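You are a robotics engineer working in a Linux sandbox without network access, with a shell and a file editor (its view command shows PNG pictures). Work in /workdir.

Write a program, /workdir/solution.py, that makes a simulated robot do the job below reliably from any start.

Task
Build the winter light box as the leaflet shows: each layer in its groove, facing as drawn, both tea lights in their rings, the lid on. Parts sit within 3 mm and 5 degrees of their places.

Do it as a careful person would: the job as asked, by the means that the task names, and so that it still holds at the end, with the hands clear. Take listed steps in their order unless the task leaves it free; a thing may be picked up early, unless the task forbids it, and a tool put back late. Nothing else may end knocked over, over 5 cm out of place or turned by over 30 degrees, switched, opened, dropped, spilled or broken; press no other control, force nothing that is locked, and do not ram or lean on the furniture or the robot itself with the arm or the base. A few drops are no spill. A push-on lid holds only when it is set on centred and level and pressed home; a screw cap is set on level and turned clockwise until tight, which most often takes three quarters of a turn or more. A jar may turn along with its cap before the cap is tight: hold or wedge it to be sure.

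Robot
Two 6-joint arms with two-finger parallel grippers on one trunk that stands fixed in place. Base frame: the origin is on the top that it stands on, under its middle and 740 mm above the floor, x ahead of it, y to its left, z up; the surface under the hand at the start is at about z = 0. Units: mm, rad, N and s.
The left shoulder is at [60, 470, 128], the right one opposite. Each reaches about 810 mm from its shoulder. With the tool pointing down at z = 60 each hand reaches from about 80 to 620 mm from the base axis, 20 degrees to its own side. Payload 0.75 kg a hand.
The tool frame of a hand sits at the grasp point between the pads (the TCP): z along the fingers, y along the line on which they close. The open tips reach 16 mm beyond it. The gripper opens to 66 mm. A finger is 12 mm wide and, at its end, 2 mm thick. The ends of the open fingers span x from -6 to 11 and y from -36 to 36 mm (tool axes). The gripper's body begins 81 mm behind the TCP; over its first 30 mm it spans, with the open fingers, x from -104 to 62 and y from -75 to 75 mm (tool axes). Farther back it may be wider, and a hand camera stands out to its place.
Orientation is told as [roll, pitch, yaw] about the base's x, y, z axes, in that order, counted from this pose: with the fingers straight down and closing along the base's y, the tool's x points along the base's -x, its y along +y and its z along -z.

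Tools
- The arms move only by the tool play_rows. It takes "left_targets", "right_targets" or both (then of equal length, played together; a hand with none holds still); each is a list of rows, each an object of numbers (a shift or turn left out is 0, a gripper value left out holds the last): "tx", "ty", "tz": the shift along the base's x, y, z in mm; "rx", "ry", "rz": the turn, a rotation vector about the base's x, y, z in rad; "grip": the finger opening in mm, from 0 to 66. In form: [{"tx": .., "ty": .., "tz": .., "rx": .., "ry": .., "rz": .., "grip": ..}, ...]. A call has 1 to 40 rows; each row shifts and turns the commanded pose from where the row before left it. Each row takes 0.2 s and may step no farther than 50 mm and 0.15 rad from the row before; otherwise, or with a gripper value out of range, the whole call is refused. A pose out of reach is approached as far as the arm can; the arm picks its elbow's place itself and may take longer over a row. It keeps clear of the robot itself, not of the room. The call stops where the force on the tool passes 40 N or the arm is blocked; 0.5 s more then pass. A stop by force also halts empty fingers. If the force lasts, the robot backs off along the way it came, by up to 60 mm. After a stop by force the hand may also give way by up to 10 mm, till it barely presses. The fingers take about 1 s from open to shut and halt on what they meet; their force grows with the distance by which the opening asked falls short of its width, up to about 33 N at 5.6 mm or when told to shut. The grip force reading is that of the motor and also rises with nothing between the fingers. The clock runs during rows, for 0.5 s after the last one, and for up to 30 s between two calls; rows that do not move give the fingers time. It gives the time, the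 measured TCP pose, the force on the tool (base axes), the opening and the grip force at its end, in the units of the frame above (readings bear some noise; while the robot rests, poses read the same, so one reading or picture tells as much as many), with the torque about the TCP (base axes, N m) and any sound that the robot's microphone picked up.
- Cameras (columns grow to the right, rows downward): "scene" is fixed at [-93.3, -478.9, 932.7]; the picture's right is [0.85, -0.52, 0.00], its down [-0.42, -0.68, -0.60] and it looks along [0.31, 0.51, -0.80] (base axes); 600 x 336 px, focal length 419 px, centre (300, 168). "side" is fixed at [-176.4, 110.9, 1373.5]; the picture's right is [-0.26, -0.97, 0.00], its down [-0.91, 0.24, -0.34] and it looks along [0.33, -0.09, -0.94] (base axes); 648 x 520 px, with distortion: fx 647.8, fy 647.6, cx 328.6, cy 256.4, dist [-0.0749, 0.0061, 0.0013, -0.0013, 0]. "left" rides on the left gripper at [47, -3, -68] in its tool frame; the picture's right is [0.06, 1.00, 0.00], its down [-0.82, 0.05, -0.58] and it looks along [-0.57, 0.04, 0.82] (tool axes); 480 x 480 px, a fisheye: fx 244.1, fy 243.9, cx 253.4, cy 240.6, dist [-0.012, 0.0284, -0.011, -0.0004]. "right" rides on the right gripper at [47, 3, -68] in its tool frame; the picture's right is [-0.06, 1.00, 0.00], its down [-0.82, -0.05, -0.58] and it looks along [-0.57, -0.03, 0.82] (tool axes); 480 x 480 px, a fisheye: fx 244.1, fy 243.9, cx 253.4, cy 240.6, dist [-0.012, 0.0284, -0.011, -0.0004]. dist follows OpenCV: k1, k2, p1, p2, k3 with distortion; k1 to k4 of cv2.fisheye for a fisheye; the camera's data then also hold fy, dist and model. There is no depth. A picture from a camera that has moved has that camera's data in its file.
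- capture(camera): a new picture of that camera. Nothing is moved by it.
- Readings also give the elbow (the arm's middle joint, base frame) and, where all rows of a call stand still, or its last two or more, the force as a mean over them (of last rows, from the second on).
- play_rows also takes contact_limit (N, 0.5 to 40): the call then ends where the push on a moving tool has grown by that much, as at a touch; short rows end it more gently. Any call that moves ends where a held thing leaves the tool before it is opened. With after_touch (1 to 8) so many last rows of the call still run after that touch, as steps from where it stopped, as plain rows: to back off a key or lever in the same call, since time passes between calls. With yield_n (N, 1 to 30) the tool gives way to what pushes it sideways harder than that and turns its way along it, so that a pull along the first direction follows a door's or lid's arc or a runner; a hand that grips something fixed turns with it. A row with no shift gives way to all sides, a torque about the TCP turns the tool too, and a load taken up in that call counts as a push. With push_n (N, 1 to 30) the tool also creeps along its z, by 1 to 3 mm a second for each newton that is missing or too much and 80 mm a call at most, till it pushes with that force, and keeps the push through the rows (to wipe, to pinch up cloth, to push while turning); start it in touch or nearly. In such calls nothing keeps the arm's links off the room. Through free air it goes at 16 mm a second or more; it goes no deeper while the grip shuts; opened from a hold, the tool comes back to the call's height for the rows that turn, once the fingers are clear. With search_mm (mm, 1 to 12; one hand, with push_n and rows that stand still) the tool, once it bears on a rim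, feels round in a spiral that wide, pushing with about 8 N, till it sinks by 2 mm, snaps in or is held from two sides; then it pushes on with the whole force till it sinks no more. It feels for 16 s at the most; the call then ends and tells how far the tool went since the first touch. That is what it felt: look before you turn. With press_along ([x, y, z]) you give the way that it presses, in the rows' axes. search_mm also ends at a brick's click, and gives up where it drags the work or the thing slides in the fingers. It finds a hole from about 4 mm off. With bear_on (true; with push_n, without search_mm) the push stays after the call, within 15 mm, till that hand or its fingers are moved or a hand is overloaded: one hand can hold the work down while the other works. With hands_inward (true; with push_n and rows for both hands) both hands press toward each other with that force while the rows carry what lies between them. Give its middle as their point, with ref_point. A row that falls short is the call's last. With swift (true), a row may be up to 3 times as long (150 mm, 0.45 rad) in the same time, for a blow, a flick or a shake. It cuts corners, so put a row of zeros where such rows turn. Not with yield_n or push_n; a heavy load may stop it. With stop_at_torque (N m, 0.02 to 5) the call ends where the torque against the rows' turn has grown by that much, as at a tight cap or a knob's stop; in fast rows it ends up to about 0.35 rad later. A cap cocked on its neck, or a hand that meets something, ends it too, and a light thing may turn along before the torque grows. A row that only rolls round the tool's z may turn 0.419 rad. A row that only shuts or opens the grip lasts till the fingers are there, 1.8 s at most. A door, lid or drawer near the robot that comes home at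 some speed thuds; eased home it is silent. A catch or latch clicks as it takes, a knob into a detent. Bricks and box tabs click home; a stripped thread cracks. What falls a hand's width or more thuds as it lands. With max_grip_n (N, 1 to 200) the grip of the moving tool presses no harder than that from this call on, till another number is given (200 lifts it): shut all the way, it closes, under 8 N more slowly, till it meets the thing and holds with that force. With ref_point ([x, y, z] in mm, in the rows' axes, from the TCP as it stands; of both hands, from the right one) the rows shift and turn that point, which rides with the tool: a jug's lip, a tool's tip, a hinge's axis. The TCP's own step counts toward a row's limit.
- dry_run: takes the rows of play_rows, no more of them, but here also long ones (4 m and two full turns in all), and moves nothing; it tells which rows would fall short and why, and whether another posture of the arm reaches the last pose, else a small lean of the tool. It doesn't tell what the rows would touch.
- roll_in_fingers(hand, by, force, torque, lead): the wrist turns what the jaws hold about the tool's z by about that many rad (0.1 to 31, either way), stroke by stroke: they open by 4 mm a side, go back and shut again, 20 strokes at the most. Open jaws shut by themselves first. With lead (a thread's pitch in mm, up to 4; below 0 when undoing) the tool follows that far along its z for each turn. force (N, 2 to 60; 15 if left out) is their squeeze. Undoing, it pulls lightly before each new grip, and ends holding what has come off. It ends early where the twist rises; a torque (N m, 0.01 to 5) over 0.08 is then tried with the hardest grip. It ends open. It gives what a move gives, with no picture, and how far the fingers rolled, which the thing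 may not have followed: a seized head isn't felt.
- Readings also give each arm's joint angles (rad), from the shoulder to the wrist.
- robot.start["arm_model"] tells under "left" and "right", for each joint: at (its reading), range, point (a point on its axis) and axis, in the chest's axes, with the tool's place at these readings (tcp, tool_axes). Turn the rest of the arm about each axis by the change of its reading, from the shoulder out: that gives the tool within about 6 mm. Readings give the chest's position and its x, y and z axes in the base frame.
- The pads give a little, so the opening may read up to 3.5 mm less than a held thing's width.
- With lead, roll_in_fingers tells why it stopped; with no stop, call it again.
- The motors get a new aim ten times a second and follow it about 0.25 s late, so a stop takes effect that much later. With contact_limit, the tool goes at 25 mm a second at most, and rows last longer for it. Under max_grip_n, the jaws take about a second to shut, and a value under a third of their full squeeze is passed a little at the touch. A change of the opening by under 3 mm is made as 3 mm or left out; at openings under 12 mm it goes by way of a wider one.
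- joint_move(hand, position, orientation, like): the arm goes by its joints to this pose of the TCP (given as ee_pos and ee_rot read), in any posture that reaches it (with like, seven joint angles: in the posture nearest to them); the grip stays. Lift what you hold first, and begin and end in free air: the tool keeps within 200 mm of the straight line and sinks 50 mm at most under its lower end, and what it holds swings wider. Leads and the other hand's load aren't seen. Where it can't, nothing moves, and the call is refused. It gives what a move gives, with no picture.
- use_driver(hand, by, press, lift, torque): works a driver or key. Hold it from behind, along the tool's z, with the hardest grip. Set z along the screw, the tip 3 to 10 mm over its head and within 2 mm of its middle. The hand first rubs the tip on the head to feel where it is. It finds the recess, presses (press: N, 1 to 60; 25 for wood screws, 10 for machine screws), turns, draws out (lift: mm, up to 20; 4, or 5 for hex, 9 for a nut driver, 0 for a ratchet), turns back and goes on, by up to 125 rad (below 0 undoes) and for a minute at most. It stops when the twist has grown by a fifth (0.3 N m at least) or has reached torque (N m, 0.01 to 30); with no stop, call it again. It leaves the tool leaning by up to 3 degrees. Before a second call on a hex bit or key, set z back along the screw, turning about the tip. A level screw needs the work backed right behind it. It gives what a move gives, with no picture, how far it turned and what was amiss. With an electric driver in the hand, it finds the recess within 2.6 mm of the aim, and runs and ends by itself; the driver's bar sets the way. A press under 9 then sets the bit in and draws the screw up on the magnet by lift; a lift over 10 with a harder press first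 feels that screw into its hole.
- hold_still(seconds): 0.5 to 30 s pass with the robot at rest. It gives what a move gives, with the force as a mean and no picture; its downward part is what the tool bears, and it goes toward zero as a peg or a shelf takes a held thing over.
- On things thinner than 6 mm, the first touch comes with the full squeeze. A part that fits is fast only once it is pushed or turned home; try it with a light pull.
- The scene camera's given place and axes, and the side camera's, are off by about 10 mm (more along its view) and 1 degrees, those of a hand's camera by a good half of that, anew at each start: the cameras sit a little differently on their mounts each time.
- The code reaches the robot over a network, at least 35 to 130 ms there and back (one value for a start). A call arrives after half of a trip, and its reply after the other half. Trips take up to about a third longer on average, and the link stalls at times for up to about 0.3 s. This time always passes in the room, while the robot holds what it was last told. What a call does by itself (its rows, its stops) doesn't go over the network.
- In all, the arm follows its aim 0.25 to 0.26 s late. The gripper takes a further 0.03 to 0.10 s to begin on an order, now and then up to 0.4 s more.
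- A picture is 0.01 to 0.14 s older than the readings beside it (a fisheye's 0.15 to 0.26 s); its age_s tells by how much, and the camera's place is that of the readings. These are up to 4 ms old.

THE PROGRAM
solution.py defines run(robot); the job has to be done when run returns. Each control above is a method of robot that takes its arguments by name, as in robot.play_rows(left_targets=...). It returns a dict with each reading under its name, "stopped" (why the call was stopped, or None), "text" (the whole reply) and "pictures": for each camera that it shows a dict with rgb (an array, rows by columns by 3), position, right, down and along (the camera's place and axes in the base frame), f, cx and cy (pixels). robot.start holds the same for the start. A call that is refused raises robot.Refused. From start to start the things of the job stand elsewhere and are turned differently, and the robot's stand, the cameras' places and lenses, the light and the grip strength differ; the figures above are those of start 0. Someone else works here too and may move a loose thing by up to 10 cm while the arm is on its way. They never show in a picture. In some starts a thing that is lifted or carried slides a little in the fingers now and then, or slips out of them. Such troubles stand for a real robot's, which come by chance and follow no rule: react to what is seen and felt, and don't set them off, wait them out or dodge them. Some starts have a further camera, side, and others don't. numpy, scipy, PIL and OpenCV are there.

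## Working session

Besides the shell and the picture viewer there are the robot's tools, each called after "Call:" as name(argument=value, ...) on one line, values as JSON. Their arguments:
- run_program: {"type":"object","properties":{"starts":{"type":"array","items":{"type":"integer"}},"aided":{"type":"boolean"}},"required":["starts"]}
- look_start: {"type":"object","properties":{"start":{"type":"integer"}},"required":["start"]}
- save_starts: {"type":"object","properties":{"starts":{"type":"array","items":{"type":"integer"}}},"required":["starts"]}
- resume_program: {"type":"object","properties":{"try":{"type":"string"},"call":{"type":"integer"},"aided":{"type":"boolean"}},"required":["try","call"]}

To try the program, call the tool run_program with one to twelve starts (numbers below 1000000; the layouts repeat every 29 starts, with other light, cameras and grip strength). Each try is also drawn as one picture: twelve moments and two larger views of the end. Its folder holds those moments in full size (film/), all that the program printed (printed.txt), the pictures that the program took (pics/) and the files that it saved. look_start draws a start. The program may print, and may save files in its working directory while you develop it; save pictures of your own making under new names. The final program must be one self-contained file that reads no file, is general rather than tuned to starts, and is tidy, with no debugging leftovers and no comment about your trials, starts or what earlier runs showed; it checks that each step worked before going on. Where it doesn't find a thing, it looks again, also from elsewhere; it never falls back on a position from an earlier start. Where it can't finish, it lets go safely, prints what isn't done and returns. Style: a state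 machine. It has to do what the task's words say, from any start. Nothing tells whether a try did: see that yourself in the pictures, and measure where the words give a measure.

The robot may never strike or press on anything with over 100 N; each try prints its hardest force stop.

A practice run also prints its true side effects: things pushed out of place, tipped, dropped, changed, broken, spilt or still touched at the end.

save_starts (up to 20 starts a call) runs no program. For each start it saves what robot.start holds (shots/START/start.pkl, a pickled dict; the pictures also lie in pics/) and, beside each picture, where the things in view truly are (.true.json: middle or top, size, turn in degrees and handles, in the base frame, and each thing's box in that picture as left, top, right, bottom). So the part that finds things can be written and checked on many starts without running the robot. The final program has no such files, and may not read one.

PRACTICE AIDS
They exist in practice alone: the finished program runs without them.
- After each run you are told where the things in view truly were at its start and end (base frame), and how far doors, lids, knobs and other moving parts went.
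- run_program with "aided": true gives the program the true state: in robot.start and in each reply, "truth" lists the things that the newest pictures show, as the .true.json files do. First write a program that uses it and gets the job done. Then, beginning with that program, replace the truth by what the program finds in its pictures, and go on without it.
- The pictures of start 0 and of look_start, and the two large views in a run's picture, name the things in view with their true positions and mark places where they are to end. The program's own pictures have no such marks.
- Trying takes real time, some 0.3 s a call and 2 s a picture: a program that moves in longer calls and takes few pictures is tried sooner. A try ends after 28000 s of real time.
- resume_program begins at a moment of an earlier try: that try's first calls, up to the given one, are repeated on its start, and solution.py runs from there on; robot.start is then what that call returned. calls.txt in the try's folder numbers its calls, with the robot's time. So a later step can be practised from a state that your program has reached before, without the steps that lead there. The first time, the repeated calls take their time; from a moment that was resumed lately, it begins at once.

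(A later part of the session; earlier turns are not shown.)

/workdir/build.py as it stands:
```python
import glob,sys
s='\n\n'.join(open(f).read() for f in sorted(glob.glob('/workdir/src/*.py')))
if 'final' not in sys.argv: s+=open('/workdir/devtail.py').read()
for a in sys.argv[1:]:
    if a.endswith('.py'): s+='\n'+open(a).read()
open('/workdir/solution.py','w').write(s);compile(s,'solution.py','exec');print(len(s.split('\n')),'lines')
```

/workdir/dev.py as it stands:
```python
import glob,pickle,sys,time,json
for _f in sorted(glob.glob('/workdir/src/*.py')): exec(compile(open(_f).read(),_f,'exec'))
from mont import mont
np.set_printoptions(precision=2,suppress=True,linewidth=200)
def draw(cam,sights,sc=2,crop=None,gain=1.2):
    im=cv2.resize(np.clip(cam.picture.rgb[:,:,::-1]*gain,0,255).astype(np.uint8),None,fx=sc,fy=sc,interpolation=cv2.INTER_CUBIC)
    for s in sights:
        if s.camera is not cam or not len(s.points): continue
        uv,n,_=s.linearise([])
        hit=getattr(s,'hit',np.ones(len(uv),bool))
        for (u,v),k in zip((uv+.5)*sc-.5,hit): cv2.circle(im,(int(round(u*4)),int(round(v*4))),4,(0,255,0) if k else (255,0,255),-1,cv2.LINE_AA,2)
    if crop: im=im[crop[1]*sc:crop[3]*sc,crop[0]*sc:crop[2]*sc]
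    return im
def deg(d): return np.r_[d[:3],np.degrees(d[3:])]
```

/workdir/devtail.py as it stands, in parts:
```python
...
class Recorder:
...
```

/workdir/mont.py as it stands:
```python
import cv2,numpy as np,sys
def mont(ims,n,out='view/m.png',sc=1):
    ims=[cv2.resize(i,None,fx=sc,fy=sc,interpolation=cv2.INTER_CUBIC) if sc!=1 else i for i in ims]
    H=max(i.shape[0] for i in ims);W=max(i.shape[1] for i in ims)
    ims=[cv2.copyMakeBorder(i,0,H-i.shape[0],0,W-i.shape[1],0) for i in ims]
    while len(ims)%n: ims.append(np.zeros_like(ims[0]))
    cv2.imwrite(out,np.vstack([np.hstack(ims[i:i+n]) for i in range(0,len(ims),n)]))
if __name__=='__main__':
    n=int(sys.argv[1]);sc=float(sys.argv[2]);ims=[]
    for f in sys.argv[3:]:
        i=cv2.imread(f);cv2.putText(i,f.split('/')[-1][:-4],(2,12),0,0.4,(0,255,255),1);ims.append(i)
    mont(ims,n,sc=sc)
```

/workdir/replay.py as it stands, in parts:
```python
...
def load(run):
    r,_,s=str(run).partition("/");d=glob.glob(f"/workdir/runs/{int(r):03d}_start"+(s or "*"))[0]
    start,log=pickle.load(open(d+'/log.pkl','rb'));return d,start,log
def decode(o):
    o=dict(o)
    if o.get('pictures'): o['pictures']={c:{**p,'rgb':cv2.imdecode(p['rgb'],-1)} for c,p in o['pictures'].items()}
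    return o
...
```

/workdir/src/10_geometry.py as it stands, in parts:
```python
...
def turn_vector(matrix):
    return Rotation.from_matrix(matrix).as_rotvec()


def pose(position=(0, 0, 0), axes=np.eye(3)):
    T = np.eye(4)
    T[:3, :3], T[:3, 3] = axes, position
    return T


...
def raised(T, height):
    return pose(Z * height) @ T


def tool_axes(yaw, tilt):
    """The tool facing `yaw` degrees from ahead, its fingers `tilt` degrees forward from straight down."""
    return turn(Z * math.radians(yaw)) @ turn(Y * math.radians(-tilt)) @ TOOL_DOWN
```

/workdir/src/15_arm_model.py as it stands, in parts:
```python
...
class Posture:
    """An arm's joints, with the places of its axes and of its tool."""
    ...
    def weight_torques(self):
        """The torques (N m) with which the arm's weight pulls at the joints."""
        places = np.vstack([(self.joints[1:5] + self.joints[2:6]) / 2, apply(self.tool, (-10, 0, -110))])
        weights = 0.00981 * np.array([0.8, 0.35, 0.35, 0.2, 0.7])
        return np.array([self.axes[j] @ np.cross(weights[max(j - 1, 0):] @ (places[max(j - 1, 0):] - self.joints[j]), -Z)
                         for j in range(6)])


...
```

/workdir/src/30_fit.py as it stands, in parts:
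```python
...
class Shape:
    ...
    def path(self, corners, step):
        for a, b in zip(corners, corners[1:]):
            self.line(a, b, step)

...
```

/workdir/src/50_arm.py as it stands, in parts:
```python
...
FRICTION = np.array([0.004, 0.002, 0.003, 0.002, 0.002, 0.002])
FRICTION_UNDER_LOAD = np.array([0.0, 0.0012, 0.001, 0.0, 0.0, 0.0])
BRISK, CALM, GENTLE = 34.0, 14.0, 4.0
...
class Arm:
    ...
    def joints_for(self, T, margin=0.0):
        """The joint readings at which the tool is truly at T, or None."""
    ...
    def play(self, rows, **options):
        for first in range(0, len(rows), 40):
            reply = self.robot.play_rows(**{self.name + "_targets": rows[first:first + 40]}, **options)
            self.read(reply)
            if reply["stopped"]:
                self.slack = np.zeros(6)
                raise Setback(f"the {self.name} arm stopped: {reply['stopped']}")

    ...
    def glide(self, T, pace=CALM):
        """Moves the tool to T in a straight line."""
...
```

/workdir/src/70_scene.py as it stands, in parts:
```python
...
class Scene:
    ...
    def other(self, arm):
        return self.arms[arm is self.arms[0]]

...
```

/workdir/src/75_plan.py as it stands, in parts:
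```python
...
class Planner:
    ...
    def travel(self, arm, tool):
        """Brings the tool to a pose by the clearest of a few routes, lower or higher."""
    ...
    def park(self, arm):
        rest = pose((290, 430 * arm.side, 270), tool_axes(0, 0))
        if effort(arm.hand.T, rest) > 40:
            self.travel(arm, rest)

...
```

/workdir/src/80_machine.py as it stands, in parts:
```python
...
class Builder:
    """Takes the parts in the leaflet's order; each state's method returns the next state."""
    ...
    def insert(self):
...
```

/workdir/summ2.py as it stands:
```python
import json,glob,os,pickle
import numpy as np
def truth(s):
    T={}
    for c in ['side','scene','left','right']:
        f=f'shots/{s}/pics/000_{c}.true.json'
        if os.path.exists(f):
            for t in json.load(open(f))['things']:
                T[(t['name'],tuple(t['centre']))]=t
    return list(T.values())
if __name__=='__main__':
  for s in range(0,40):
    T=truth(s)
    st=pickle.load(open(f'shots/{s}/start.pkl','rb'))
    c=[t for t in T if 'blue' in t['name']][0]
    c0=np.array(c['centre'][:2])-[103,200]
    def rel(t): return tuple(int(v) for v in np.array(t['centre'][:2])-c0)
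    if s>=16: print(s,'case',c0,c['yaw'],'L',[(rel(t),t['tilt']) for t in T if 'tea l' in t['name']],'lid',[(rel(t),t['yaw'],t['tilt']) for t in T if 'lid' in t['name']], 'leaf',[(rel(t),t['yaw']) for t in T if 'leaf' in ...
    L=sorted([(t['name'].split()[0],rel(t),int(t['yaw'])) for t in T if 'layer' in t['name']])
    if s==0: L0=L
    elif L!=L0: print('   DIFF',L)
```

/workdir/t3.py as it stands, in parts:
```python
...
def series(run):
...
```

```bash
cd /workdir && cat > t5.py <<'E'
from t3 import *
S=series('9/0')
arm='left';side=1
prev=None
for n,qs,qr,w,op in S[arm]:
    C=Posture(side,qs[-1]).tool;R=Posture(side,qr).tool
    if prev is not None and (15<n<62 or 105<n<150): print(n,'dcmd',np.round((qs[-1]-prev[0])*1000,0),'dq',np.round((qr-prev[1])*1000,0),'e',np.round((qr-qs[-1])*1000,0),'dx',(R[:3,3]-C[:3,3]).round(1),'rot',(turn_vector(R[:3,:3]@C[:3,:3].T)*1000).round(0))
    prev=(qs[-1],qr)
E
python t5.py; python - <<'E'
import sys; sys.path.insert(0,'/workdir')
from replay import load
d,start,log=load('9/0')
print(log[32][2]['text']); print(log[32][2].keys()); print(start['arm_model']['left'])
E
```

```text
16 dcmd [0. 0. 0. 0. 0. 0.] dq [ 2.  2. -4.  2. -1.  0.] e [ 3.  2. -2. -5.  1. -3.] dx [ 0.2 -0.1 -0.2] rot [ 4. -3. -4.]
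17 dcmd [ 202. -637.  933.   19. -310. -824.] dq [ 190. -646.  927.   30. -302. -821.] e [-9. -7. -7.  5.  9.  0.] dx [0.  0.7 3.3] rot [-7.  3.  9.]
18 dcmd [  -9.  145.  308.    7. -445.  -27.] dq [   0.  128.  312.    5. -440.  -28.] e [ -0. -24.  -3.   3.  14.  -1.] dx [-0.7  0.1  4.6] rot [-13.  -3.   1.]
20 dcmd [  19.   96.   63.    7. -158.   16.] dq [   7.   89.   68.    9. -155.    4.] e [-12. -31.   2.   6.  17. -13.] dx [0.4 1.7 4.4] rot [-13.  -1.   2.]
22 dcmd [-11.  57.  18.   5. -64.  -6.] dq [  0.  48.  23.   0. -68.   3.] e [ -2. -39.   7.   1.  13.  -4.] dx [-0.5  1.1  4.8] rot [-19.  -7.  -2.]
23 dcmd [0. 0. 0. 0. 0. 0.] dq [-5.  7. -2.  5.  1. -8.] e [ -7. -32.   5.   6.  14. -12.] dx [-0.5  1.2  4.2] rot [-15.  -2.  -2.]
24 dcmd [   3. -145.  -98.   -4.  229.    5.] dq [   0. -134.  -87.   -3.  224.    7.] e [-10. -22.  16.   7.   9. -10.] dx [-2.4  5.6 -0.7] rot [0. 7. 3.]
26 dcmd [  -72.   887. -1345.   -11.   431.  -314.] dq [  -60.   901. -1333.    -9.   410.  -299.] e [  2.  -8.  28.   9. -12.   5.] dx [-4.4  2.3 -4.8] rot [ 3. 12.  4.]
27 dcmd [  -4.   95.  243.    8. -323.  -20.] dq [  -3.   92.  228.    7. -320.  -31.] e [  3. -11.  13.   8.  -8.  -6.] dx [-3.3 -0.   1.7] rot [-9.  3. -6.]
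33 dcmd [ 17.  20.  22. -11. -41.  14.] dq [  3.  21.  23.  -4. -38.   7.] e [-11. -10.  14.  15.  -5. -13.] dx [0.9 3.4 0.9] rot [-8. 11.  4.]
36 dcmd [  2. -23.  10.  -2. -13.   6.] dq [  4.   0.  14.  -1. -17.   3.] e [ -9.  13.  18.  16.  -9. -16.] dx [ -1.1   5.  -10.7] rot [12. 22.  0.]
39 dcmd [ -9.  22. -21.   6.  14.  -0.] dq [ 0.  0. -9.  3.  8.  2.] e [ -1.  -9.  30.  13. -15. -13.] dx [-4.5  4.2 -3.7] rot [-1. 12. -7.]
42 dcmd [-1.  2. -3. -6.  5. -4.] dq [ 0.  2. -2.  0.  4. -2.] e [  1.  -9.  31.  19. -16. -12.] dx [-6.1  3.5 -4. ] rot [-3. 17. -4.]
45 dcmd [ -2. -23.   9.  -1.  -4.  -2.] dq [-2.  0. -3. -3.  5. -2.] e [  0.  13.  19.  16.  -7. -12.] dx [ -5.4   3.6 -11.3] rot [15. 25. -5.]
48 dcmd [ 0. -2.  8.  4. -9.  5.] dq [ 0. -2.  0. -2. -2.  2.] e [ -0.  13.  11.  10.   0. -15.] dx [-3.8  3.2 -9.3] rot [ 17.  20. -11.]
51 dcmd [  9.  -3.   8.   1. -10.   1.] dq [  0.   0.   7.   2. -14.   2.] e [ -9.  16.  10.  12.  -4. -14.] dx [ -0.1   4.3 -10.5] rot [15. 20. -0.]
54 dcmd [  1.  -1. -14.  -1.  10.  -5.] dq [ 2. -3.  0. -2.  2.  0.] e [ -7.  15.  25.  11. -11.  -8.] dx [ -1.8   6.6 -13.7] rot [20. 22.  4.]
57 dcmd [ -4.  31.  21.   2. -20.  -4.] dq [  0.   7.  10.   2. -16.  -2.] e [-3. -9. 14. 11. -7. -7.] dx [-1.6  1.7  0.3] rot [-7.  7.  1.]
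60 dcmd [0. 0. 0. 0. 0. 0.] dq [0. 0. 0. 1. 0. 0.] e [-3. -9. 14. 12. -7. -7.] dx [-1.8  1.7  0.3] rot [-7.  8.  2.]
61 dcmd [ -0. -42. -29.  -0.  41.  -0.] dq [  0. -20. -12.  -1.  34.   0.] e [ -2.  13.  31.  11. -15.  -7.] dx [ -4.5   6.5 -14.8] rot [21. 23.  1.]
106 dcmd [0. 0. 0. 0. 0. 0.] dq [-2. -4. -3. -5. -2.  4.] e [  5.  12.  26. -12. -14.   5.] dx [ -2.2   2.9 -14.7] rot [29.  2.  1.]
107 dcmd [ -635.  -870.  1190.   313.  -562. -2430.] dq [ -646.  -869.  1159.   335.  -522. -2445.] e [ -5.  14.  -6.  10.  26. -10.] dx [-2.5 -0.1 -2.5] rot [ -1.  28. -12.]
109 dcmd [ 21.  23.  66.  26. -99. -44.] dq [  7.   7.  66.  30. -97. -46.] e [-20.  -2.  -6.  14.  28. -12.] dx [0. 3. 3.] rot [-11.  16.   2.]
111 dcmd [ 27.  35.   8. -20. -35.  41.] dq [ 27.  33.  14. -11. -42.  23.] e [-19.  -4.   0.  23.  21. -30.] dx [-0.5  2.5  2.4] rot [-15.  10.  -5.]
112 dcmd [ -4.  -0. -14.  -9.   9.  14.] dq [ 0.  2.  0. -7.  7. 14.] e [-15.  -2.  14.  25.  20. -30.] dx [-5.3  3.  -2.5] rot [-10.  24.  -8.]
113 dcmd [ -4. -15. -13.  -2.   1.  -1.] dq [  0.   0. -12.  -8.   0.   4.] e [-11.  13.  15.  19.  19. -24.] dx [-6.2  2.9 -8.2] rot [  1.  37. -10.]
114 dcmd [-1. -2. -1.  6.  1. -4.] dq [ 0. -3. -4.  0.  1.  5.] e [-10.  12.  12.  12.  18. -15.] dx [-5.3  3.1 -7.4] rot [ 4. 35. -6.]
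115 dcmd [0. 0. 0. 0. 0. 0.] dq [ 0.  0.  0.  0.  2. -4.] e [-10.  12.  12.  12.  20. -19.] dx [-5.7  3.1 -7.4] rot [  5.  35. -10.]
116 dcmd [  -2. -123. -273. -106.  355.  201.] dq [   0. -119. -274. -105.  353.  204.] e [ -9.  16.  11.  13.  19. -16.] dx [-3.1  1.5 -8.8] rot [  7.  38. -12.]
118 dcmd [ 622.  218. -388. -161.  -62.  658.] dq [ 619.  202. -387. -164.  -72.  662.] e [-11.  -1.  12.  11.   9. -12.] dx [ 1.   3.9 -4.9] rot [13. 12. -3.]
119 dcmd [  -8.    6.  176.   39. -158.  -63.] dq [   2.    2.  167.   35. -162.  -51.] e [-1. -5.  4.  6.  5. -0.] dx [-1.5  1.4  0.5] rot [-0.  7.  0.]
125 dcmd [ -1.   9.  27.  11. -33. -24.] dq [ -4.   9.  28.  26. -32. -40.] e [ -4.  -4.   4.  21.   6. -16.] dx [-2.5  0.9  0.8] rot [-5. 13. -9.]
128 dcmd [  8.   2.   3. -14.  -3.  14.] dq [  0.   0.   4. -19.  -3.  14.] e [-12.  -6.   5.  16.   6. -16.] dx [1.4 3.  1.2] rot [-4.  7. -1.]
131 dcmd [ 1.  0.  1.  5.  5. -2.] dq [2. 2. 2. 5. 7. 0.] e [-12.  -5.   6.  16.   8. -15.] dx [ 0.9  3.3 -0.2] rot [ 0. 11. -1.]
134 dcmd [  1. -17. -15.  -1.  -5.  -1.] dq [ 0.  0. -2.  4. -5. -5.] e [-12.  13.  19.  21.   8. -19.] dx [  0.1   3.9 -12.8] rot [24. 28. -3.]
137 dcmd [ -9.   1.  43.   6. -26.  -9.] dq [ -2.   0.  31.   8. -32. -16.] e [ -5.  12.   8.  23.   2. -25.] dx [-1.3 -0.1 -7.3] rot [  8.  17. -13.]
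140 dcmd [ -1.  23.  23.   8. -29.  -9.] dq [  0.   5.  21.   4. -24.  -5.] e [ -4.  -6.   5.  20.   7. -22.] dx [-2.3  1.6  1. ] rot [ -4.   8. -12.]
143 dcmd [ 33.  62. -51. -62.  29.  55.] dq [ 25.  61. -31. -61.  19.  56.] e [-13.  -8.  26.  21.  -3. -20.] dx [-0.1  6.  -5.1] rot [ 4. 15.  0.]
146 dcmd [  2.  29.  79.  18. -93. -27.] dq [  2.  28.  64.  24. -89. -32.] e [-12.  -9.  11.  27.   1. -25.] dx [0.5 3.  1. ] rot [-9. 12. -2.]
149 dcmd [ -6.  33.  50.  22. -78. -30.] dq [  0.  35.  46.  18. -70. -31.] e [ -6.  -7.   6.  23.   9. -26.] dx [-1.7  2.2  1.2] rot [ -4.  11. -10.]
time_s: 56.4
left_ee_pos: [276.3, 59.9, 46.3]
left_ee_rot: [-0.035, -0.033, -1.284]
left_contact_force: [0.8, -0.9, 4.1]
left_ft_torque: [0.11, 0.12, -0.11]
left_opening: 35.6
left_grasp_force: 32.9
left_joint angles: [1.066, 0.459, 0.0, 1.543, 0.045, 1.117, -0.237]
left_elbow: [149.8, 306.8, 370.9]
right_ee_pos: [195.5, -23.4, 185.2]
right_ee_rot: [-0.03, -0.689, 0.74]
right_contact_force: [0.3, 2.0, 3.8]
right_ft_torque: [-0.17, -0.07, -0.02]
right_opening: 66.0
right_grasp_force: 0.1
right_joint angles: [1.468, 0.066, 0.0, 1.789, -0.627, 0.859, 1.051]
right_elbow: [68.0, -391.1, 423.0]
left joints allow a turn about the tool's z of: [2.793, -3.142]
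chest position: [0.0, 0.1, 128.0]
chest axes: [[1.0, 0.0, 0.0], [0.0, 1.0, 0.0], [0.0, 0.0, 1.0]]
dict_keys(['stopped', 'text', 'time_s', 'left_ee_pos', 'left_ee_rot', 'left_contact_force', 'left_ft_torque', 'left_opening', 'left_grasp_force', 'left_joint angles', 'left_elbow', 'right_ee_pos', 'right_ee_rot', 'right_contact_force', 'right_ft_torque', 'right_opening', 'right_grasp_force', 'right_joint angles', 'right_elbow', "left joints allow a turn about the tool's z of", 'chest position', 'chest axes', 'truth', 'pictures'])
{'at': [0.46932, -0.1789, 0.0, 1.60047, 0.00017, 1.73748, 0.46775], 'range': [[-3.05433, 3.05433], [-1.81514, 1.22173], [0.0, 0.0], [0.03491, 3.10669], [-3.05433, 3.05433], [-1.8326, 2.19911], [-3.05433, 3.05433]], 'point': [[60.0, 470.0, -48.0], [60.0, 470.0, 0.0], [60.0, 470.0, 0.0], [64.7, 467.6, 305.8], [241.0, 378.2, 335.6], [329.2, 333.4, 350.4], [327.6, 334.3, 245.7]], 'axis': [[0.0, 0.0, -1.0], [0.4524, 0.8918, 0.0], [0.0, 0.0, 0.0], [0.4524, 0.8918, 0.0], [-0.8819, 0.4473, -0.1486], [0.4524, 0.8918, -0.0002], [0.0157, -0.0077, 0.9998]], 'slides': [False, False, False, False, False, False, False], 'tcp': [326.2, 335.0, 150.7], 'tool_axes': [[-0.9999, 0.0009, 0.015], [0.001, 1.0, 0.0077], [-0.0149, 0.0077, -0.9999]]}
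```

```bash
cd /workdir && cat > exp1.py <<'E'
def run(robot):
    rec = Recorder(robot)
    b = Builder(rec); rng = np.random.default_rng(1); OUT = []
    for arm, T in ((b.arms[0], pose((250, 40, 230), tool_axes(-90, 28))), (b.arms[1], pose((330, -200, 200), tool_axes(40, 10)))):
        b.planner.park(b.scene.other(arm))
        b.planner.travel(arm, T)
        def rows_for(aims):
            tools = [Posture(arm.side, q).tool for q in aims]
            return [dict(zip(("tx", "ty", "tz", "rx", "ry", "rz"), np.r_[n[:3, 3] - o[:3, 3], turn_vector(n[:3, :3] @ o[:3, :3].T)].tolist())) for o, n in zip(tools, tools[1:])]
        def band():
            return FRICTION + FRICTION_UNDER_LOAD * np.abs(arm.posture.weight_torques())
        def dither_move(q, amps, ramp):
            q0 = arm.posture.q; f = band()
            aims = [q0] + [q0 + (q - q0) * (i + 1) / ramp for i in range(ramp)] + [q + a * f for a in amps] + [q]
            arm.play(rows_for(aims))
        def err(T): return (arm.hand.T[:3, 3] - T[:3, 3])
        D1 = [1.2, 1.2, -1.0, -1.0, 0.75, 0.75, -0.5, -0.5, 0.25, 0.25]
        D2 = [1.5, -1.4, 1.3, -1.2, 1.1, -1.0, 0.9, -0.8, 0.7, -0.6, 0.4, -0.2]
        D3 = [1.8, 1.8, -1.5, -1.5, 1.25, 1.25, -1, -1, 0.8, 0.8, -0.6, -0.6, 0.4, 0.4, -0.2, -0.2]
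        for name in ('A', 'D1', 'D2', 'D3', 'slow'):
            E = []
            if name[0] == 'D': dither_move(arm.posture.q, eval(name), 1)
            for trial in range(8):
                goal = pose(rng.normal(size=3) * 1.5) @ T; e = []
                for G in (goal, goal, goal, raised(goal, -7)):
                    q = arm.joints_for(G)
                    if name == 'A': arm.glide(G, GENTLE)
                    elif name == 'slow': arm.glide(G, 1.0)
                    else: dither_move(q, eval(name), 3)
                    e.append(err(G)); OUT.append((arm.name, name, q, arm.posture.q))
                E.append(e)
            print(arm.name, name, 'rms', np.sqrt((np.array(E) ** 2).mean(0)).round(2).tolist())
        # hysteresis loop
        for j in range(6):
            q0 = arm.posture.q.copy(); aim = q0.copy(); L = []
            for d in [1] * 7 + [-1] * 14 + [1] * 7:
                new = aim.copy(); new[j] += d * 0.004
                arm.play(rows_for([aim, new])); aim = new
                L.append(np.round((arm.posture.q - q0) * 1000).astype(int))
            print('joint', j, 'cmd', np.cumsum([4] * 7 + [-4] * 14 + [4] * 7)); print(np.array(L).T)
            if arm.name == 'right' and j == 2: break
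    pickle.dump((robot.start, rec.log), open('log.pkl', 'wb')); pickle.dump(OUT, open('out.pkl', 'wb'))
E
python build.py exp1.py
```

```text
1381 lines
```

Call:
run_program(starts=[0])

```text
start 0: the program ran to its end; ended at 1263 s after 582 calls; force stops 0; side effects: none; picture: runs/010_start0/film.png
truly, at the start (base frame, mm): red oval layer middle [328.0, -170.0, 52.0], turned -90.0 degrees; white snowman layer middle [228.0, 230.0, 52.0], turned -90.0 degrees; brown cottage layer middle [378.0, 230.0, 52.0], turned -90.0 degrees; green fir layer middle [278.0, -170.0, 52.0], turned -90.0 degrees; teal hill layer middle [278.0, 230.0, 52.0], turned -90.0 degrees; purple mountain layer middle [378.0, -170.0, 52.0], turned -90.0 degrees; blue sky layer middle [328.0, 230.0, 52.0], turned -90.0 degrees; battery tea light middle [126.0, 328.0, 25.0], turned -6.0 degrees; battery tea light middle [170.0, 249.0, 25.0], turned 59.0 degrees; red case lid middle [165.0, -243.0, 24.0], turned -92.0 degrees; grooved case middle [225.0, 30.0, 57.0], turned -90.0 degrees; beige project board middle [268.0, 30.0, 11.0], turned -90.0 degrees; light box leaflet middle [536.0, 30.0, 133.0], turned -90.0 degrees
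truly, at the end (base frame, mm): red oval layer middle [328.0, -170.0, 52.0], turned -90.0 degrees; white snowman layer middle [228.0, 230.0, 52.0], turned -90.0 degrees; brown cottage layer middle [378.0, 230.0, 52.0], turned -90.0 degrees; green fir layer middle [278.0, -170.0, 52.0], turned -90.0 degrees; teal hill layer middle [278.0, 230.0, 52.0], turned -90.0 degrees; purple mountain layer middle [378.0, -170.0, 52.0], turned -90.0 degrees; blue sky layer middle [328.0, 230.0, 52.0], turned -90.0 degrees; battery tea light middle [126.0, 328.0, 25.0], turned -6.0 degrees; battery tea light middle [170.0, 249.0, 25.0], turned 59.0 degrees; red case lid middle [165.0, -243.0, 24.0], turned -92.0 degrees; grooved case middle [225.0, 30.0, 57.0], turned -90.0 degrees; beige project board middle [268.0, 30.0, 11.0], turned -90.0 degrees; light box leaflet middle [536.0, 30.0, 133.0], turned -90.0 degrees
.03, 1.3], [0.76, 0.9, 1.5], [0.78, 0.83, 1.18]]
joint 0 cmd [  4   8  12  16  20  24  28  24  20  16  12   8   4   0  -4  -8 -12 -16 -20 -24 -28 -24 -20 -16 -12  -8  -4   0]
[[  0   4   7  14  16  21  23  25  25  23  16  11   7   4   0  -5 -10 -10 -17 -22 -22 -22 -22 -19 -14 -14  -8  -3]
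 [  0   2   2   2   3   3   3   3   3   3   3   3   3   3   3   3   3   3   3   3   3   3   3   3   3   3   3   3]
 [  0   0   0   1   1   1   1   1   3   3   3   3   3   3   3   3   3   5   5   5   5   5   5   5   5   5   5   5]
 [  0   0   0   0   2   2   2   2  -2   0   0   3   3   5   0   3   3   0   3   5   2   2   3   2   0   3   3   3]
 [  0   0   4   4   2  -1   4   2   0  -1  -1  -1  -1  -1  -3  -3  -3  -3  -3  -1  -1  -1  -1  -1  -1  -1  -1  -1]
 [  0   0   0   2   2   2   2   2   2   2   2   2   2  -4  -2  -2  -2  -2  -2  -2  -2   0   0   0   2   2   2   2]]
joint 1 cmd [  4   8  12  16  20  24  28  24  20  16  12   8   4   0  -4  -8 -12 -16 -20 -24 -28 -24 -20 -16 -12  -8  -4   0]
[[  0   0   0   0   0   0   2   2   2   2   2   2   2   2   2   2   2   2   2   2   3   3   3   3   3   3   3   3]
 [  0   4   6  13  14  18  23  23  23  23  23  21  21  14  11   7   4   2  -1  -8 -12 -12 -12 -12 -12 -12  -7  -1]
 [  0   0   0   0   0   0   0   0   0   0   0   0   0   0   0   0   0   0   0   0   0   0   0   0   0   0   0   0]
 [  0   0   0   0   0   0  -5  -3  -3  -5   0   0   0   0   0   0   0   0   0   0   0   0   0  -3  -1  -1  -1  -1]
 [  0   1  -2   0   1   1   1   1   7   8   5   3   5   3   3   3   5   7   8   5   5   5   0   0   0  -2   1   3]
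 [  0  -2  -2  -2  -2  -2   0   0   0   0   0   0   0   0   0   0   0   0   0   0   0   0   0   0   0   1   0   0]]
joint 2 cmd [  4   8  12  16  20  24  28  24  20  16  12   8   4   0  -4  -8 -12 -16 -20 -24 -28 -24 -20 -16 -12  -8  -4   0]
[[  0   0   0   0   0   0   0   0   0   0   0   0   0   0   0   0   0   0   0   0   0   2   2   2   2   2   2   2]
 [  0   0   0   0   0   0   0   0   0   0   0   1   1   1   1   1   1   1   1   1   1   1   1   1   1   1   1   1]
 [  0   0   7   9  16  16  23  24  24  23  19  17  14   5   3  -2  -9  -9 -12 -18 -23 -25 -25 -21 -18 -14 -12  -7]
 [  0   0   0   0   0   0   0   0   0  -2  -2  -2  -2  -2  -2  -2  -2  -4  -4  -4  -4  -4  -2  -2  -2  -2  -2  -2]
 [  0   2  -2   0  -2   0  -3  -2   2   0   4  -2  -2   4  -3   2   5   5  -2   2   4   2   2  -2   2   0   2  -2]
 [  0   0   1   1   1   1   1   1   1   1   1   1   1   1   1   1   1   1   1   1   1   1   1   1   1   1   1   1]]
```

```bash
cd /workdir; cut -c1-200 runs/010_start0/printed.txt | head -60
```

```text
left A rms [[0.85, 0.35, 1.54], [1.06, 0.66, 1.31], [1.08, 0.75, 1.09], [0.63, 0.98, 0.87]]
left D1 rms [[1.4, 0.92, 1.18], [1.56, 0.97, 0.92], [0.97, 0.85, 1.79], [0.99, 1.21, 1.86]]
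left D2 rms [[1.46, 0.8, 1.5], [0.85, 0.79, 1.54], [0.58, 0.73, 0.74], [0.99, 0.91, 1.29]]
left D3 rms [[1.31, 0.88, 1.67], [1.15, 0.84, 1.8], [1.17, 1.12, 1.07], [1.37, 0.91, 1.39]]
left slow rms [[0.88, 0.55, 2.69], [0.63, 0.37, 2.04], [0.63, 0.9, 1.6], [0.7, 0.88, 1.21]]
joint 0 cmd [  4   8  12  16  20  24  28  24  20  16  12   8   4   0  -4  -8 -12 -16 -20 -24 -28 -24 -20 -16 -12  -8  -4   0]
[[  0   0   0   1   8  12  15  15  15  15  14   7   5   0  -2 -11 -11 -16 -21 -23 -25 -28 -28 -28 -21 -16 -16 -11]
 [  2   2   2   2   2   2   4   6   6   6   7   7   7   7   7   7   7   7   7   7   7   7   7   7   7   7   7   7]
 [  2   2   2   4   4   4   4   4   4   4   4   2   2   2   2   2   2   2   2   2   2   4   4   4   2   2   4   2]
 [  0  11  12  12   9   7   7   9  11   7   7  11   7   7   4   9   7   7  12   7   2   5   4   9   7   4   7   7]
 [ -4  -4  -5  -4  -4  -5  -2   3   3   5   5   0   3   3  -2   0   0   2   2  -4  -4  -2   0   0   0   0   0   0]
 [  0  -7  -7  -7  -7  -7  -7  -7  -9  -9  -9  -9  -9  -9  -9  -9  -9  -9 -11 -11  -4  -4  -2  -4  -4  -4  -4  -4]]
joint 1 cmd [  4   8  12  16  20  24  28  24  20  16  12   8   4   0  -4  -8 -12 -16 -20 -24 -28 -24 -20 -16 -12  -8  -4   0]
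[[  0   0   0   0   4   4   4   4   4   4   4   4   4   4   4   4   4   4   4   4   4   4   4   4   4   4   4   4]
 [  0   0   6   6  11  20  20  20  20  20  20  20  18  16  16   7   7   0  -3  -7 -12 -13 -13 -13 -13 -13 -10  -8]
 [  2   2   2   2   3   5   5   5   5   5   5   3   3   3   3   3   3   3   3   3   3   3   3   3   3   3   3   3]
 [  0   0   2   4  -5   0   2   2   2   2   2   0  -2   2   2   2   2   2   2   2   2   2   2   2  -3  -2  -2  -2]
 [ -4  -5  -4  -9  -9  -4  -4  -2   2   0   0  -2  -2  -2   2  -2   2   2   2  -2   0   0   2  -7  -4   0   2  -4]
 [  0  -2  -3  -5   0  -3  -5  -5  -5  -5  -5  -5  -5  -5  -5  -5  -5  -5  -5  -5  -5  -5  -5  -5  -3  -3  -3  -3]]
joint 2 cmd [  4   8  12  16  20  24  28  24  20  16  12   8   4   0  -4  -8 -12 -16 -20 -24 -28 -24 -20 -16 -12  -8  -4   0]
[[  0   0   0   0   0   0   0   0   0   0   0   0   0   0   0   0   0   0   0   0   0   0   0   0   0   0   0   0]
 [  1   3   3   3   3   3   3   3   5   5   5   5   5   5   5   5   7   7   7   7   7   7   7   7   7   7   7   7]
 [  0   0   6  11  14  23  25  25  21  21  18  13  11   6  -1  -3 -12 -12 -15 -19 -22 -24 -22 -22 -19 -17  -8  -7]
 [  0   0   2   4   4   6   6   6   2   2   2   2   2   2   2   2   2   2   2   2   2   2   2   2   2   2   2   2]
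 [  2   2   7   4   2  -3  -1   4   7   6   6   6   6   6   7   7   9   6   6   6   6   6  -1   4   2   2   2   0]
 [  0   0   0   0   0  -2  -2  -2  -2  -2  -2  -2  -2  -2  -2  -2  -2  -2  -2  -2  -2  -2  -2  -2  -2  -2  -2  -2]]
joint 3 cmd [  4   8  12  16  20  24  28  24  20  16  12   8   4   0  -4  -8 -12 -16 -20 -24 -28 -24 -20 -16 -12  -8  -4   0]
[[  0   0   0   0   0   0   0   0   0   0   0   0   0   0   0   0   0   0   0   0   0   0   0   0   0   0   0   0]
 [  0   0   0   0   0   0   0   1   1   1   1   1   1   1   1   1   1   1   1   1   1   1   1   1   1   1   1   1]
 [  2   2   2   2   4   4   4   4   2   6   6   7   7   7   7   7   7   7   7   7   7   7   7   7   7   7   7   6]
 [  0   9   9  16  16  23  23  23  23  19  17  16   2   2  -3  -3  -7 -10 -14 -19 -24 -26 -23 -19 -14  -9  -5  -2]
 [  0   0   0   0   2   6   6   6   6  -1   2  -1   0   6   6   6   6   6   6   6   6   4   4   4   4   4   4   4]
 [  0   0   0   0   0   0   0   0   0   0   0   0   0   0   0   0   0   0   0   0   0   0   0   0   0   0   0   0]]
joint 4 cmd [  4   8  12  16  20  24  28  24  20  16  12   8   4   0  -4  -8 -12 -16 -20 -24 -28 -24 -20 -16 -12  -8  -4   0]
[[  0   0   0   0   0   0   0   0   0   0   0   1   1   1   1   1   1   1   1   1   1   1   1   1   1   1   1   1]
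 [  0   0   0   0   0   0   0   0   0   0   0   0   0   0   0   0   0   0   0   0   0   0   0   0   0   0   0   0]
 [  0   0   0   0   0   0   0   0   0   0   0   0   0   0   0   0   0   0   0   0   0   0   3   5   5   5   5   3]
 [  0   0   0   0   0   0   0   0   0   0   0   0   0   0   0   0   0   0   0   0   0   0   0   2   2  -3  -1  -1]
 [  0   0  10  10  17  23  21  21  21  14  14   9   9   5   2   0  -4 -12 -21 -21 -26 -28 -32 -16 -19  -9  -4  -4]
 [  0   0   0   0   0   2   2   2   2   2   2   2   2   2   2   2   2   2   2   2   2   2   2   3   3   5   5   5]]
joint 5 cmd [  4   8  12  16  20  24  28  24  20  16  12   8   4   0  -4  -8 -12 -16 -20 -24 -28 -24 -20 -16 -12  -8  -4   0]
[[  0   0   0   0   0   0   0   0   0   0   0   0   0   0   0   0   0   0   0   0   0   0   0   0   0   0   0   0]
 [  0   0   0   0   0   0   0   0   0   0   0   0   0   0   0   0   0   0   0   0   0   0   0   0   0   0   0   0]
 [  0   0   0   0   0   0   0   0   0   0   0   0   0   0   0   0   0   0   0  -2  -2  -2  -2   0   0   0   0   0]
 [  0   1   1   1   1   1   1   1   1   5   5   5   3   3   0   5   3   1   1   0   1   5   5   3   3   3   3   3]
 [  0   0   0   0   0   0   0   0   2   0   0   0   0   0   2   0   2   2   2   2   2   4   4  -3  -3  -3  -3  -5]
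 [  0   0   5   5  12  19  19  19  19   9   9   9   5   5   2  -7 -10 -10 -12 -17 -26 -28 -28 -24 -23 -17 -12  -9]]
right A rms [[0.82, 1.08, 1.96], [0.73, 0.67, 1.08], [0.75, 0.91, 0.86], [0.62, 0.47, 1.2]]
right D1 rms [[1.11, 0.52, 1.33], [0.6, 0.97, 0.65], [0.9, 0.93, 0.83], [0.86, 0.8, 1.32]]
right D2 rms [[0.65, 0.82, 1.73], [0.36, 0.53, 0.63], [0.5, 1.01, 0.66], [0.7, 0.76, 1.7]]
right D3 rms [[1.59, 0.91, 1.05], [1.65, 1.18, 1.2], [0.76, 1.09, 1.39], [1.37, 0.93, 1.14]]
right slow rms [[0.96, 1.17, 2.31], [0.9, 1.03, 1.3], [0.76, 0.9, 1.5], [0.78, 0.83, 1.18]]
joint 0 cmd [  4   8  12  16  20  24  28  24  20  16  12   8   4   0  -4  -8 -12 -16 -20 -24 -28 -24 -20 -16 -12  -8  -4   0]
[[  0   4   7  14  16  21  23  25  25  23  16  11   7   4   0  -5 -10 -10 -17 -22 -22 -22 -22 -19 -14 -14  -8  -3]
 [  0   2   2   2   3   3   3   3   3   3   3   3   3   3   3   3   3   3   3   3   3   3   3   3   3   3   3   3]
 [  0   0   0   1   1   1   1   1   3   3   3   3   3   3   3   3   3   5   5   5   5   5   5   5   5   5   5   5]
 [  0   0   0   0   2   2   2   2  -2   0   0   3   3   5   0   3   3   0   3   5   2   2   3   2   0   3   3   3]
 [  0   0   4   4   2  -1   4   2   0  -1  -1  -1  -1  -1  -3  -3  -3  -3  -3  -1  -1  -1  -1  -1  -1  -1  -1  -1]
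 [  0   0   0   2   2   2   2   2   2   2   2   2   2  -4  -2  -2  -2  -2  -2  -2  -2   0   0   0   2   2   2   2]]
joint 1 cmd [  4   8  12  16  20  24  28  24  20  16  12   8   4   0  -4  -8 -12 -16 -20 -24 -28 -24 -20 -16 -12  -8  -4   0]
```

```bash
cd /workdir && cat > t6.py <<'E'
from replay import *
d,start,log=load('9/0');ims=[]
for n in (228,233,239,296,301,117,123):
    while log[n-1][0]!='capture': n+=1
    for c,p in decode(log[n-1][2])['pictures'].items():
        im=np.clip(p['rgb'][:,:,::-1]*1.5,0,255).astype(np.uint8)[0:280,170:300].copy();im=cv2.resize(im,None,fx=2.2,fy=2.2,interpolation=cv2.INTER_CUBIC);cv2.putText(im,f'{n} {c}',(5,20),0,.6,(0,255,255),2);ims.append(im)
print({k:v for k,v in p.items() if k!='rgb'})
mont(ims,7)
E
python t6.py
```

```text
{'position': array([225.5, 138. , 260.7]), 'right': array([ 0.9956,  0.077 , -0.0526]), 'down': array([ 0.0778, -0.3747,  0.9239]), 'along': array([ 0.0515, -0.924 , -0.3791]), 'f': 244.1, 'cx': 253.4, 'cy': 240.6, 'fy': 243.9, 'dist': array([-0.012 ,  0.0284, -0.011 , -0.0004]), 'model': 'fisheye', 'age_s': 0.239}
```

View /workdir/view/m.png

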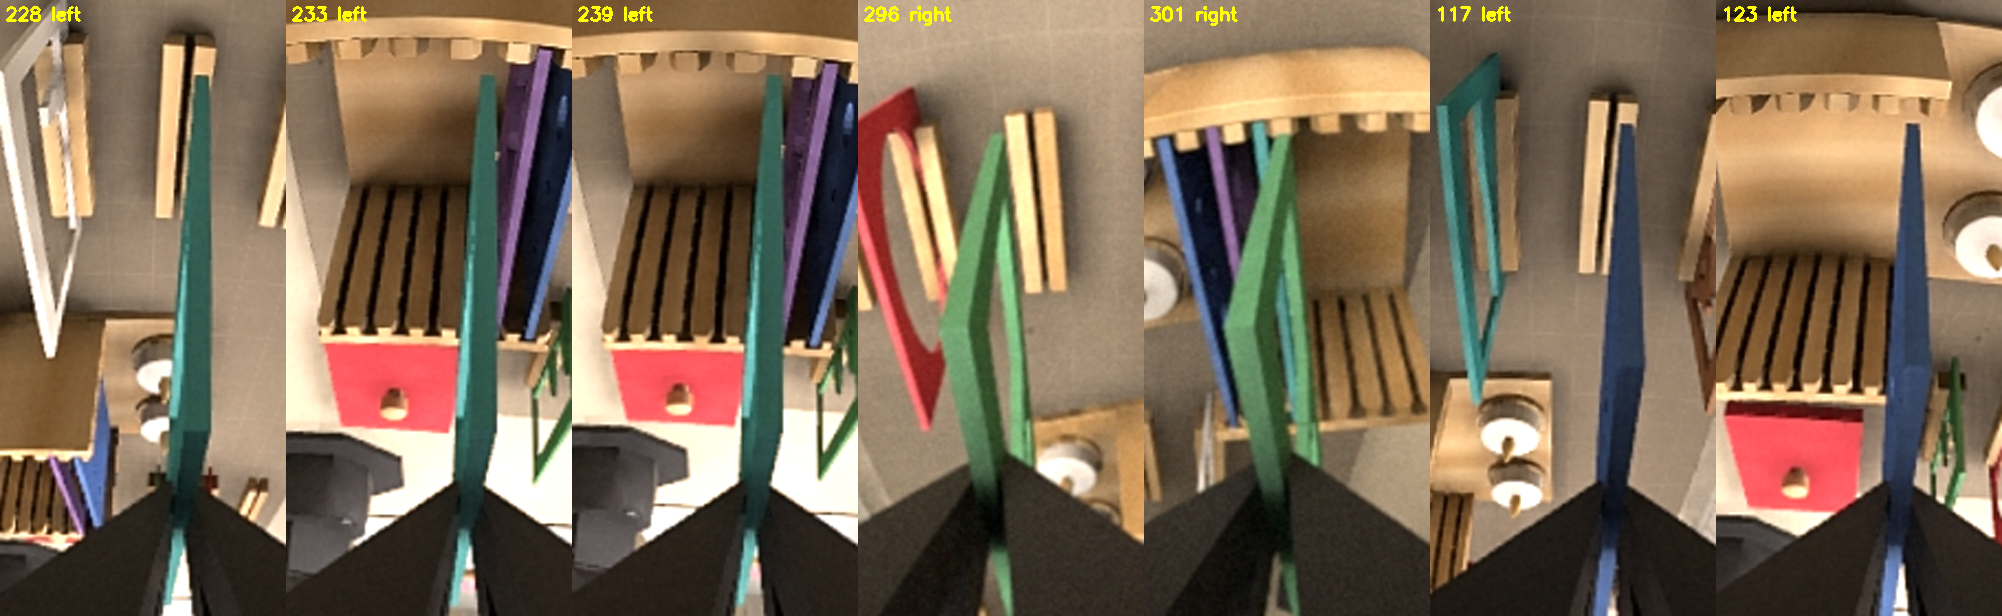

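```bash
cd /workdir && cat > t7.py <<'E'
from summ2 import *
for s in range(0,40):
    T=truth(s)
    st=pickle.load(open(f'shots/{s}/start.pkl','rb'))
    c=[t for t in T if 'blue' in t['name']][0]
    c0=np.array(c['centre'][:2])-[103,200]
    P=st['pictures']
    print(s,'case',c0,'L',[tuple(int(v) for v in t['centre'][:2]) for t in T if 'tea l' in t['name']],'lid',[(tuple(int(v) for v in t['centre'][:2]),int(t['yaw'])) for t in T if 'lid' in t['name']],'scene',np.round(P['scene']['position']),int(P['scene']['f']),'side',np.round(P['side']['position']) if 'side' in P else None,'hands',np.round(st['left_ee_pos']),np.round(st['right_ee_pos']))
E
python t7.py; python mont.py 5 0.65 shots/{0,1,2,3,4,5,6,7,8,9,10,11,12,13,14,15,16,17,18,19,20,21,22,23,24,25,26,27,28,29}/pics/000_scene.png
```

```text
0 case [225.  30.] L [(126, 328), (170, 249)] lid [((165, -243), -92)] scene [ -93. -479.  933.] 419 side [-176.  111. 1374.] hands [326. 335. 279.] [ 395. -469.  202.]
1 case [225.  30.] L [(105, 315), (139, 160)] lid [((142, -163), -81)] scene [ -33. -596.  875.] 452 side [  -6.    9. 1062.] hands [274. 318. 338.] [ 394. -470.  202.]
2 case [225. -20.] L [(180, 185), (185, 112)] lid [((174, -253), 150)] scene [-133.  338.  812.] 461 side [-1460. -1894.  1106.] hands [348. 233. 238.] [283. -52. 260.]
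3 case [175. -20.] L [(209, 289), (70, 103)] lid [((84, -179), 159)] scene [-320.  545. 1135.] 461 side [-155.  -26.  962.] hands [371. 319. 259.] [286. -30. 236.]
4 case [175.  30.] L [(177, 334), (106, 332)] lid [((107, -230), 14)] scene [-141. -635.  850.] 418 side [ 1.000e+00 -2.200e+01  1.108e+03] hands [271. 320. 333.] [ 394. -471.  202.]
5 case [275. -70.] L [(172, 80), (173, 249)] lid [((188, -279), 161)] scene [-132.  450.  711.] 361 side [  83. -302.  942.] hands [337. 247. 239.] [ 332. -118.  237.]
6 case [325. -20.] L [(274, 281), (207, -158)] lid [((229, -300), -145)] scene [ 703. -414.  807.] 398 side [  78. -278.  954.] hands [322. 148. 239.] [ 327. -133.  272.]
7 case [275.  80.] L [(221, 416), (194, 248)] lid [((195, -88), -103)] scene [ -30. -618.  839.] 440 side [  95.   -8. 1113.] hands [267. 323. 325.] [ 394. -470.  202.]
8 case [275. -70.] L [(215, 61), (340, 244)] lid [((229, -328), -106)] scene [-204. -629.  599.] 458 side [-294.  502.  424.] hands [344. 238. 239.] [340. -87. 237.]
9 case [225.  30.] L [(104, 82), (167, 353)] lid [((206, -268), -89)] scene [-224. -590.  787.] 444 side [ -45.  154. 1049.] hands [268. 322. 362.] [ 395. -470.  202.]
10 case [225. -20.] L [(185, 300), (123, 169)] lid [((142, -220), -56)] scene [-155.  468.  749.] 430 side [313. -19. 991.] hands [310. 281. 314.] [287. -15. 238.]
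11 case [ 275. -120.] L [(322, 192), (232, 183)] lid [((192, -297), 95)] scene [482. 464. 745.] 387 side [  70. -144.  986.] hands [319. 150. 238.] [ 321. -145.  239.]
12 case [175.  30.] L [(82, 215), (61, 142)] lid [((88, -231), -136)] scene [-239.  356.  943.] 455 side [-114. -267. 1062.] hands [295. 387. 265.] [ 395. -470.  202.]
13 case [275. -70.] L [(190, 188), (228, -191)] lid [((215, -342), -140)] scene [-145.  348.  734.] 446 side [  -66. -1159.   562.] hands [338. 104. 238.] [ 324. -136.  238.]
14 case [225. -20.] L [(129, 213), (124, 110)] lid [((140, -263), 18)] scene [-89. 331. 835.] 378 side [ -90.  -68. 1301.] hands [326. 263. 240.] [286. -26. 237.]
15 case [175. -20.] L [(218, 283), (380, 262)] lid [((105, -269), -116)] scene [-241.  498.  719.] 459 side [ 324.  159. 1002.] hands [303. 289. 299.] [288.  -7. 237.]
16 case [225.  30.] L [(187, 232), (204, 337)] lid [((182, -237), -117)] scene [-318. -776. 1084.] 461 side [-130. -103. 1047.] hands [336. 384. 316.] [ 395. -470.  202.]
17 case [225. -20.] L [(274, 294), (110, 168)] lid [((144, -216), -66)] scene [ 621. -808.  885.] 461 side [-16. 132. 956.] hands [314. 278. 292.] [287. -16. 237.]
18 case [275. -70.] L [(344, 234), (214, 132)] lid [((213, -336), 40)] scene [ 684. -271.  872.] 390 side [-139. -126. 1307.] hands [313. 165. 238.] [278. -72. 270.]
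19 case [275.  30.] L [(217, 314), (174, 186)] lid [((169, -154), -34)] scene [ 313. -589.  661.] 365 side [ 100. -130.  983.] hands [366. 422. 314.] [286. -22. 237.]
20 case [225. -20.] L [(119, 249), (155, 90)] lid [((168, -241), -104)] scene [-552. -981. 1155.] 461 side [ 272.  -90. 1343.] hands [326. 262. 239.] [341. -85. 238.]
21 case [325.  80.] L [(209, 355), (209, 266)] lid [((241, -120), 18)] scene [-173. -586. 1214.] 461 side [ -93.  271. 1345.] hands [300. 404. 278.] [ 395. -470.  202.]
22 case [225. -20.] L [(186, 252), (189, 163)] lid [((128, -272), -86)] scene [-130.  408.  777.] 461 side [382.  30. 983.] hands [332. 307. 240.] [346. -60. 236.]
23 case [325. -20.] L [(228, 240), (245, 96)] lid [((284, -315), -114)] scene [  208. -1008.   893.] 461 side [ -91. -295. 1282.] hands [308. 176. 282.] [282. -58. 280.]
24 case [225. -20.] L [(284, 287), (187, 105)] lid [((109, -251), -39)] scene [-229.  430.  719.] 461 side [-106.  227. 1290.] hands [382. 277. 239.] [340. -88. 237.]
25 case [225. -20.] L [(142, 318), (130, 137)] lid [((132, -306), -46)] scene [ 540. -658.  647.] 402 side [  30. -147. 1024.] hands [275. 223. 317.] [283. -53. 276.]
26 case [275. -70.] L [(179, 93), (292, 240)] lid [((200, -285), -102)] scene [-535. -854. 1262.] 461 side [  80. -293.  939.] hands [318. 155. 238.] [342. -82. 237.]
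27 case [325. -20.] L [(263, 308), (211, 149)] lid [((290, -304), 101)] scene [ -833. -1230.  1476.] 461 side [ 128. -102. 1017.] hands [296. 194. 286.] [345. -63. 236.]
28 case [325.  30.] L [(283, 342), (206, 124)] lid [((252, -247), 91)] scene [ 363. -911.  901.] 461 side [ 101. -171.  973.] hands [365. 353. 240.] [284. -40. 263.]
29 case [225.  30.] L [(126, 328), (170, 249)] lid [((165, -243), -92)] scene [-273.  549.  650.] 401 side [ -47. -162. 1053.] hands [312. 316. 271.] [ 395. -469.  202.]
30 case [225.  30.] L [(105, 315), (139, 160)] lid [((142, -163), -80)] scene [-176.  540.  690.] 394 side [  51. -160.  949.] hands [299. 294. 301.] [286. -21. 237.]
31 case [225. -20.] L [(180, 185), (185, 112)] lid [((174, -253), 150)] scene [ -722. -1412.  1385.] 461 side [ 16. 120. 955.] hands [318. 273. 284.] [341. -86. 237.]
32 case [175. -20.] L [(209, 289), (70, 103)] lid [((84, -179), 159)] scene [-236.  429.  853.] 461 side [ 307. -139. 1376.] hands [389. 369. 270.] [287. -12. 236.]
33 case [175.  30.] L [(177, 334), (106, 332)] lid [((107, -230), 14)] scene [-172. -525.  942.] 396 side [ -94.  143. 1117.] hands [330. 452. 280.] [ 394. -471.  202.]
34 case [275. -70.] L [(172, 80), (173, 249)] lid [((188, -279), 161)] scene [-89. 491. 700.] 384 side [ -43. -273. 1293.] hands [293. 199. 291.] [341. -85. 237.]
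35 case [325. -20.] L [(274, 281), (207, -158)] lid [((229, -300), -145)] scene [  230. -1031.   819.] 461 side [  44. -156.  971.] hands [329. 128. 238.] [279. -72. 277.]
36 case [275.  80.] L [(221, 416), (194, 248)] lid [((195, -88), -103)] scene [ -90. -564.  858.] 461 side [  38.   45. 1100.] hands [310. 358. 286.] [ 394. -470.  202.]
37 case [275. -70.] L [(215, 61), (340, 244)] lid [((229, -328), -106)] scene [-95. 355. 814.] 461 side [  81. -180.  999.] hands [349. 230. 239.] [ 337. -101.  237.]
38 case [225.  30.] L [(104, 82), (167, 353)] lid [((206, -268), -89)] scene [-385. -595. 1166.] 461 side [  -4.  -98. 1081.] hands [318. 326. 289.] [ 395. -470.  202.]
39 case [225. -20.] L [(185, 300), (123, 169)] lid [((142, -220), -56)] scene [-152.  433.  778.] 442 side [ -67. -129.  942.] hands [320. 271. 291.] [345. -68. 237.]
```

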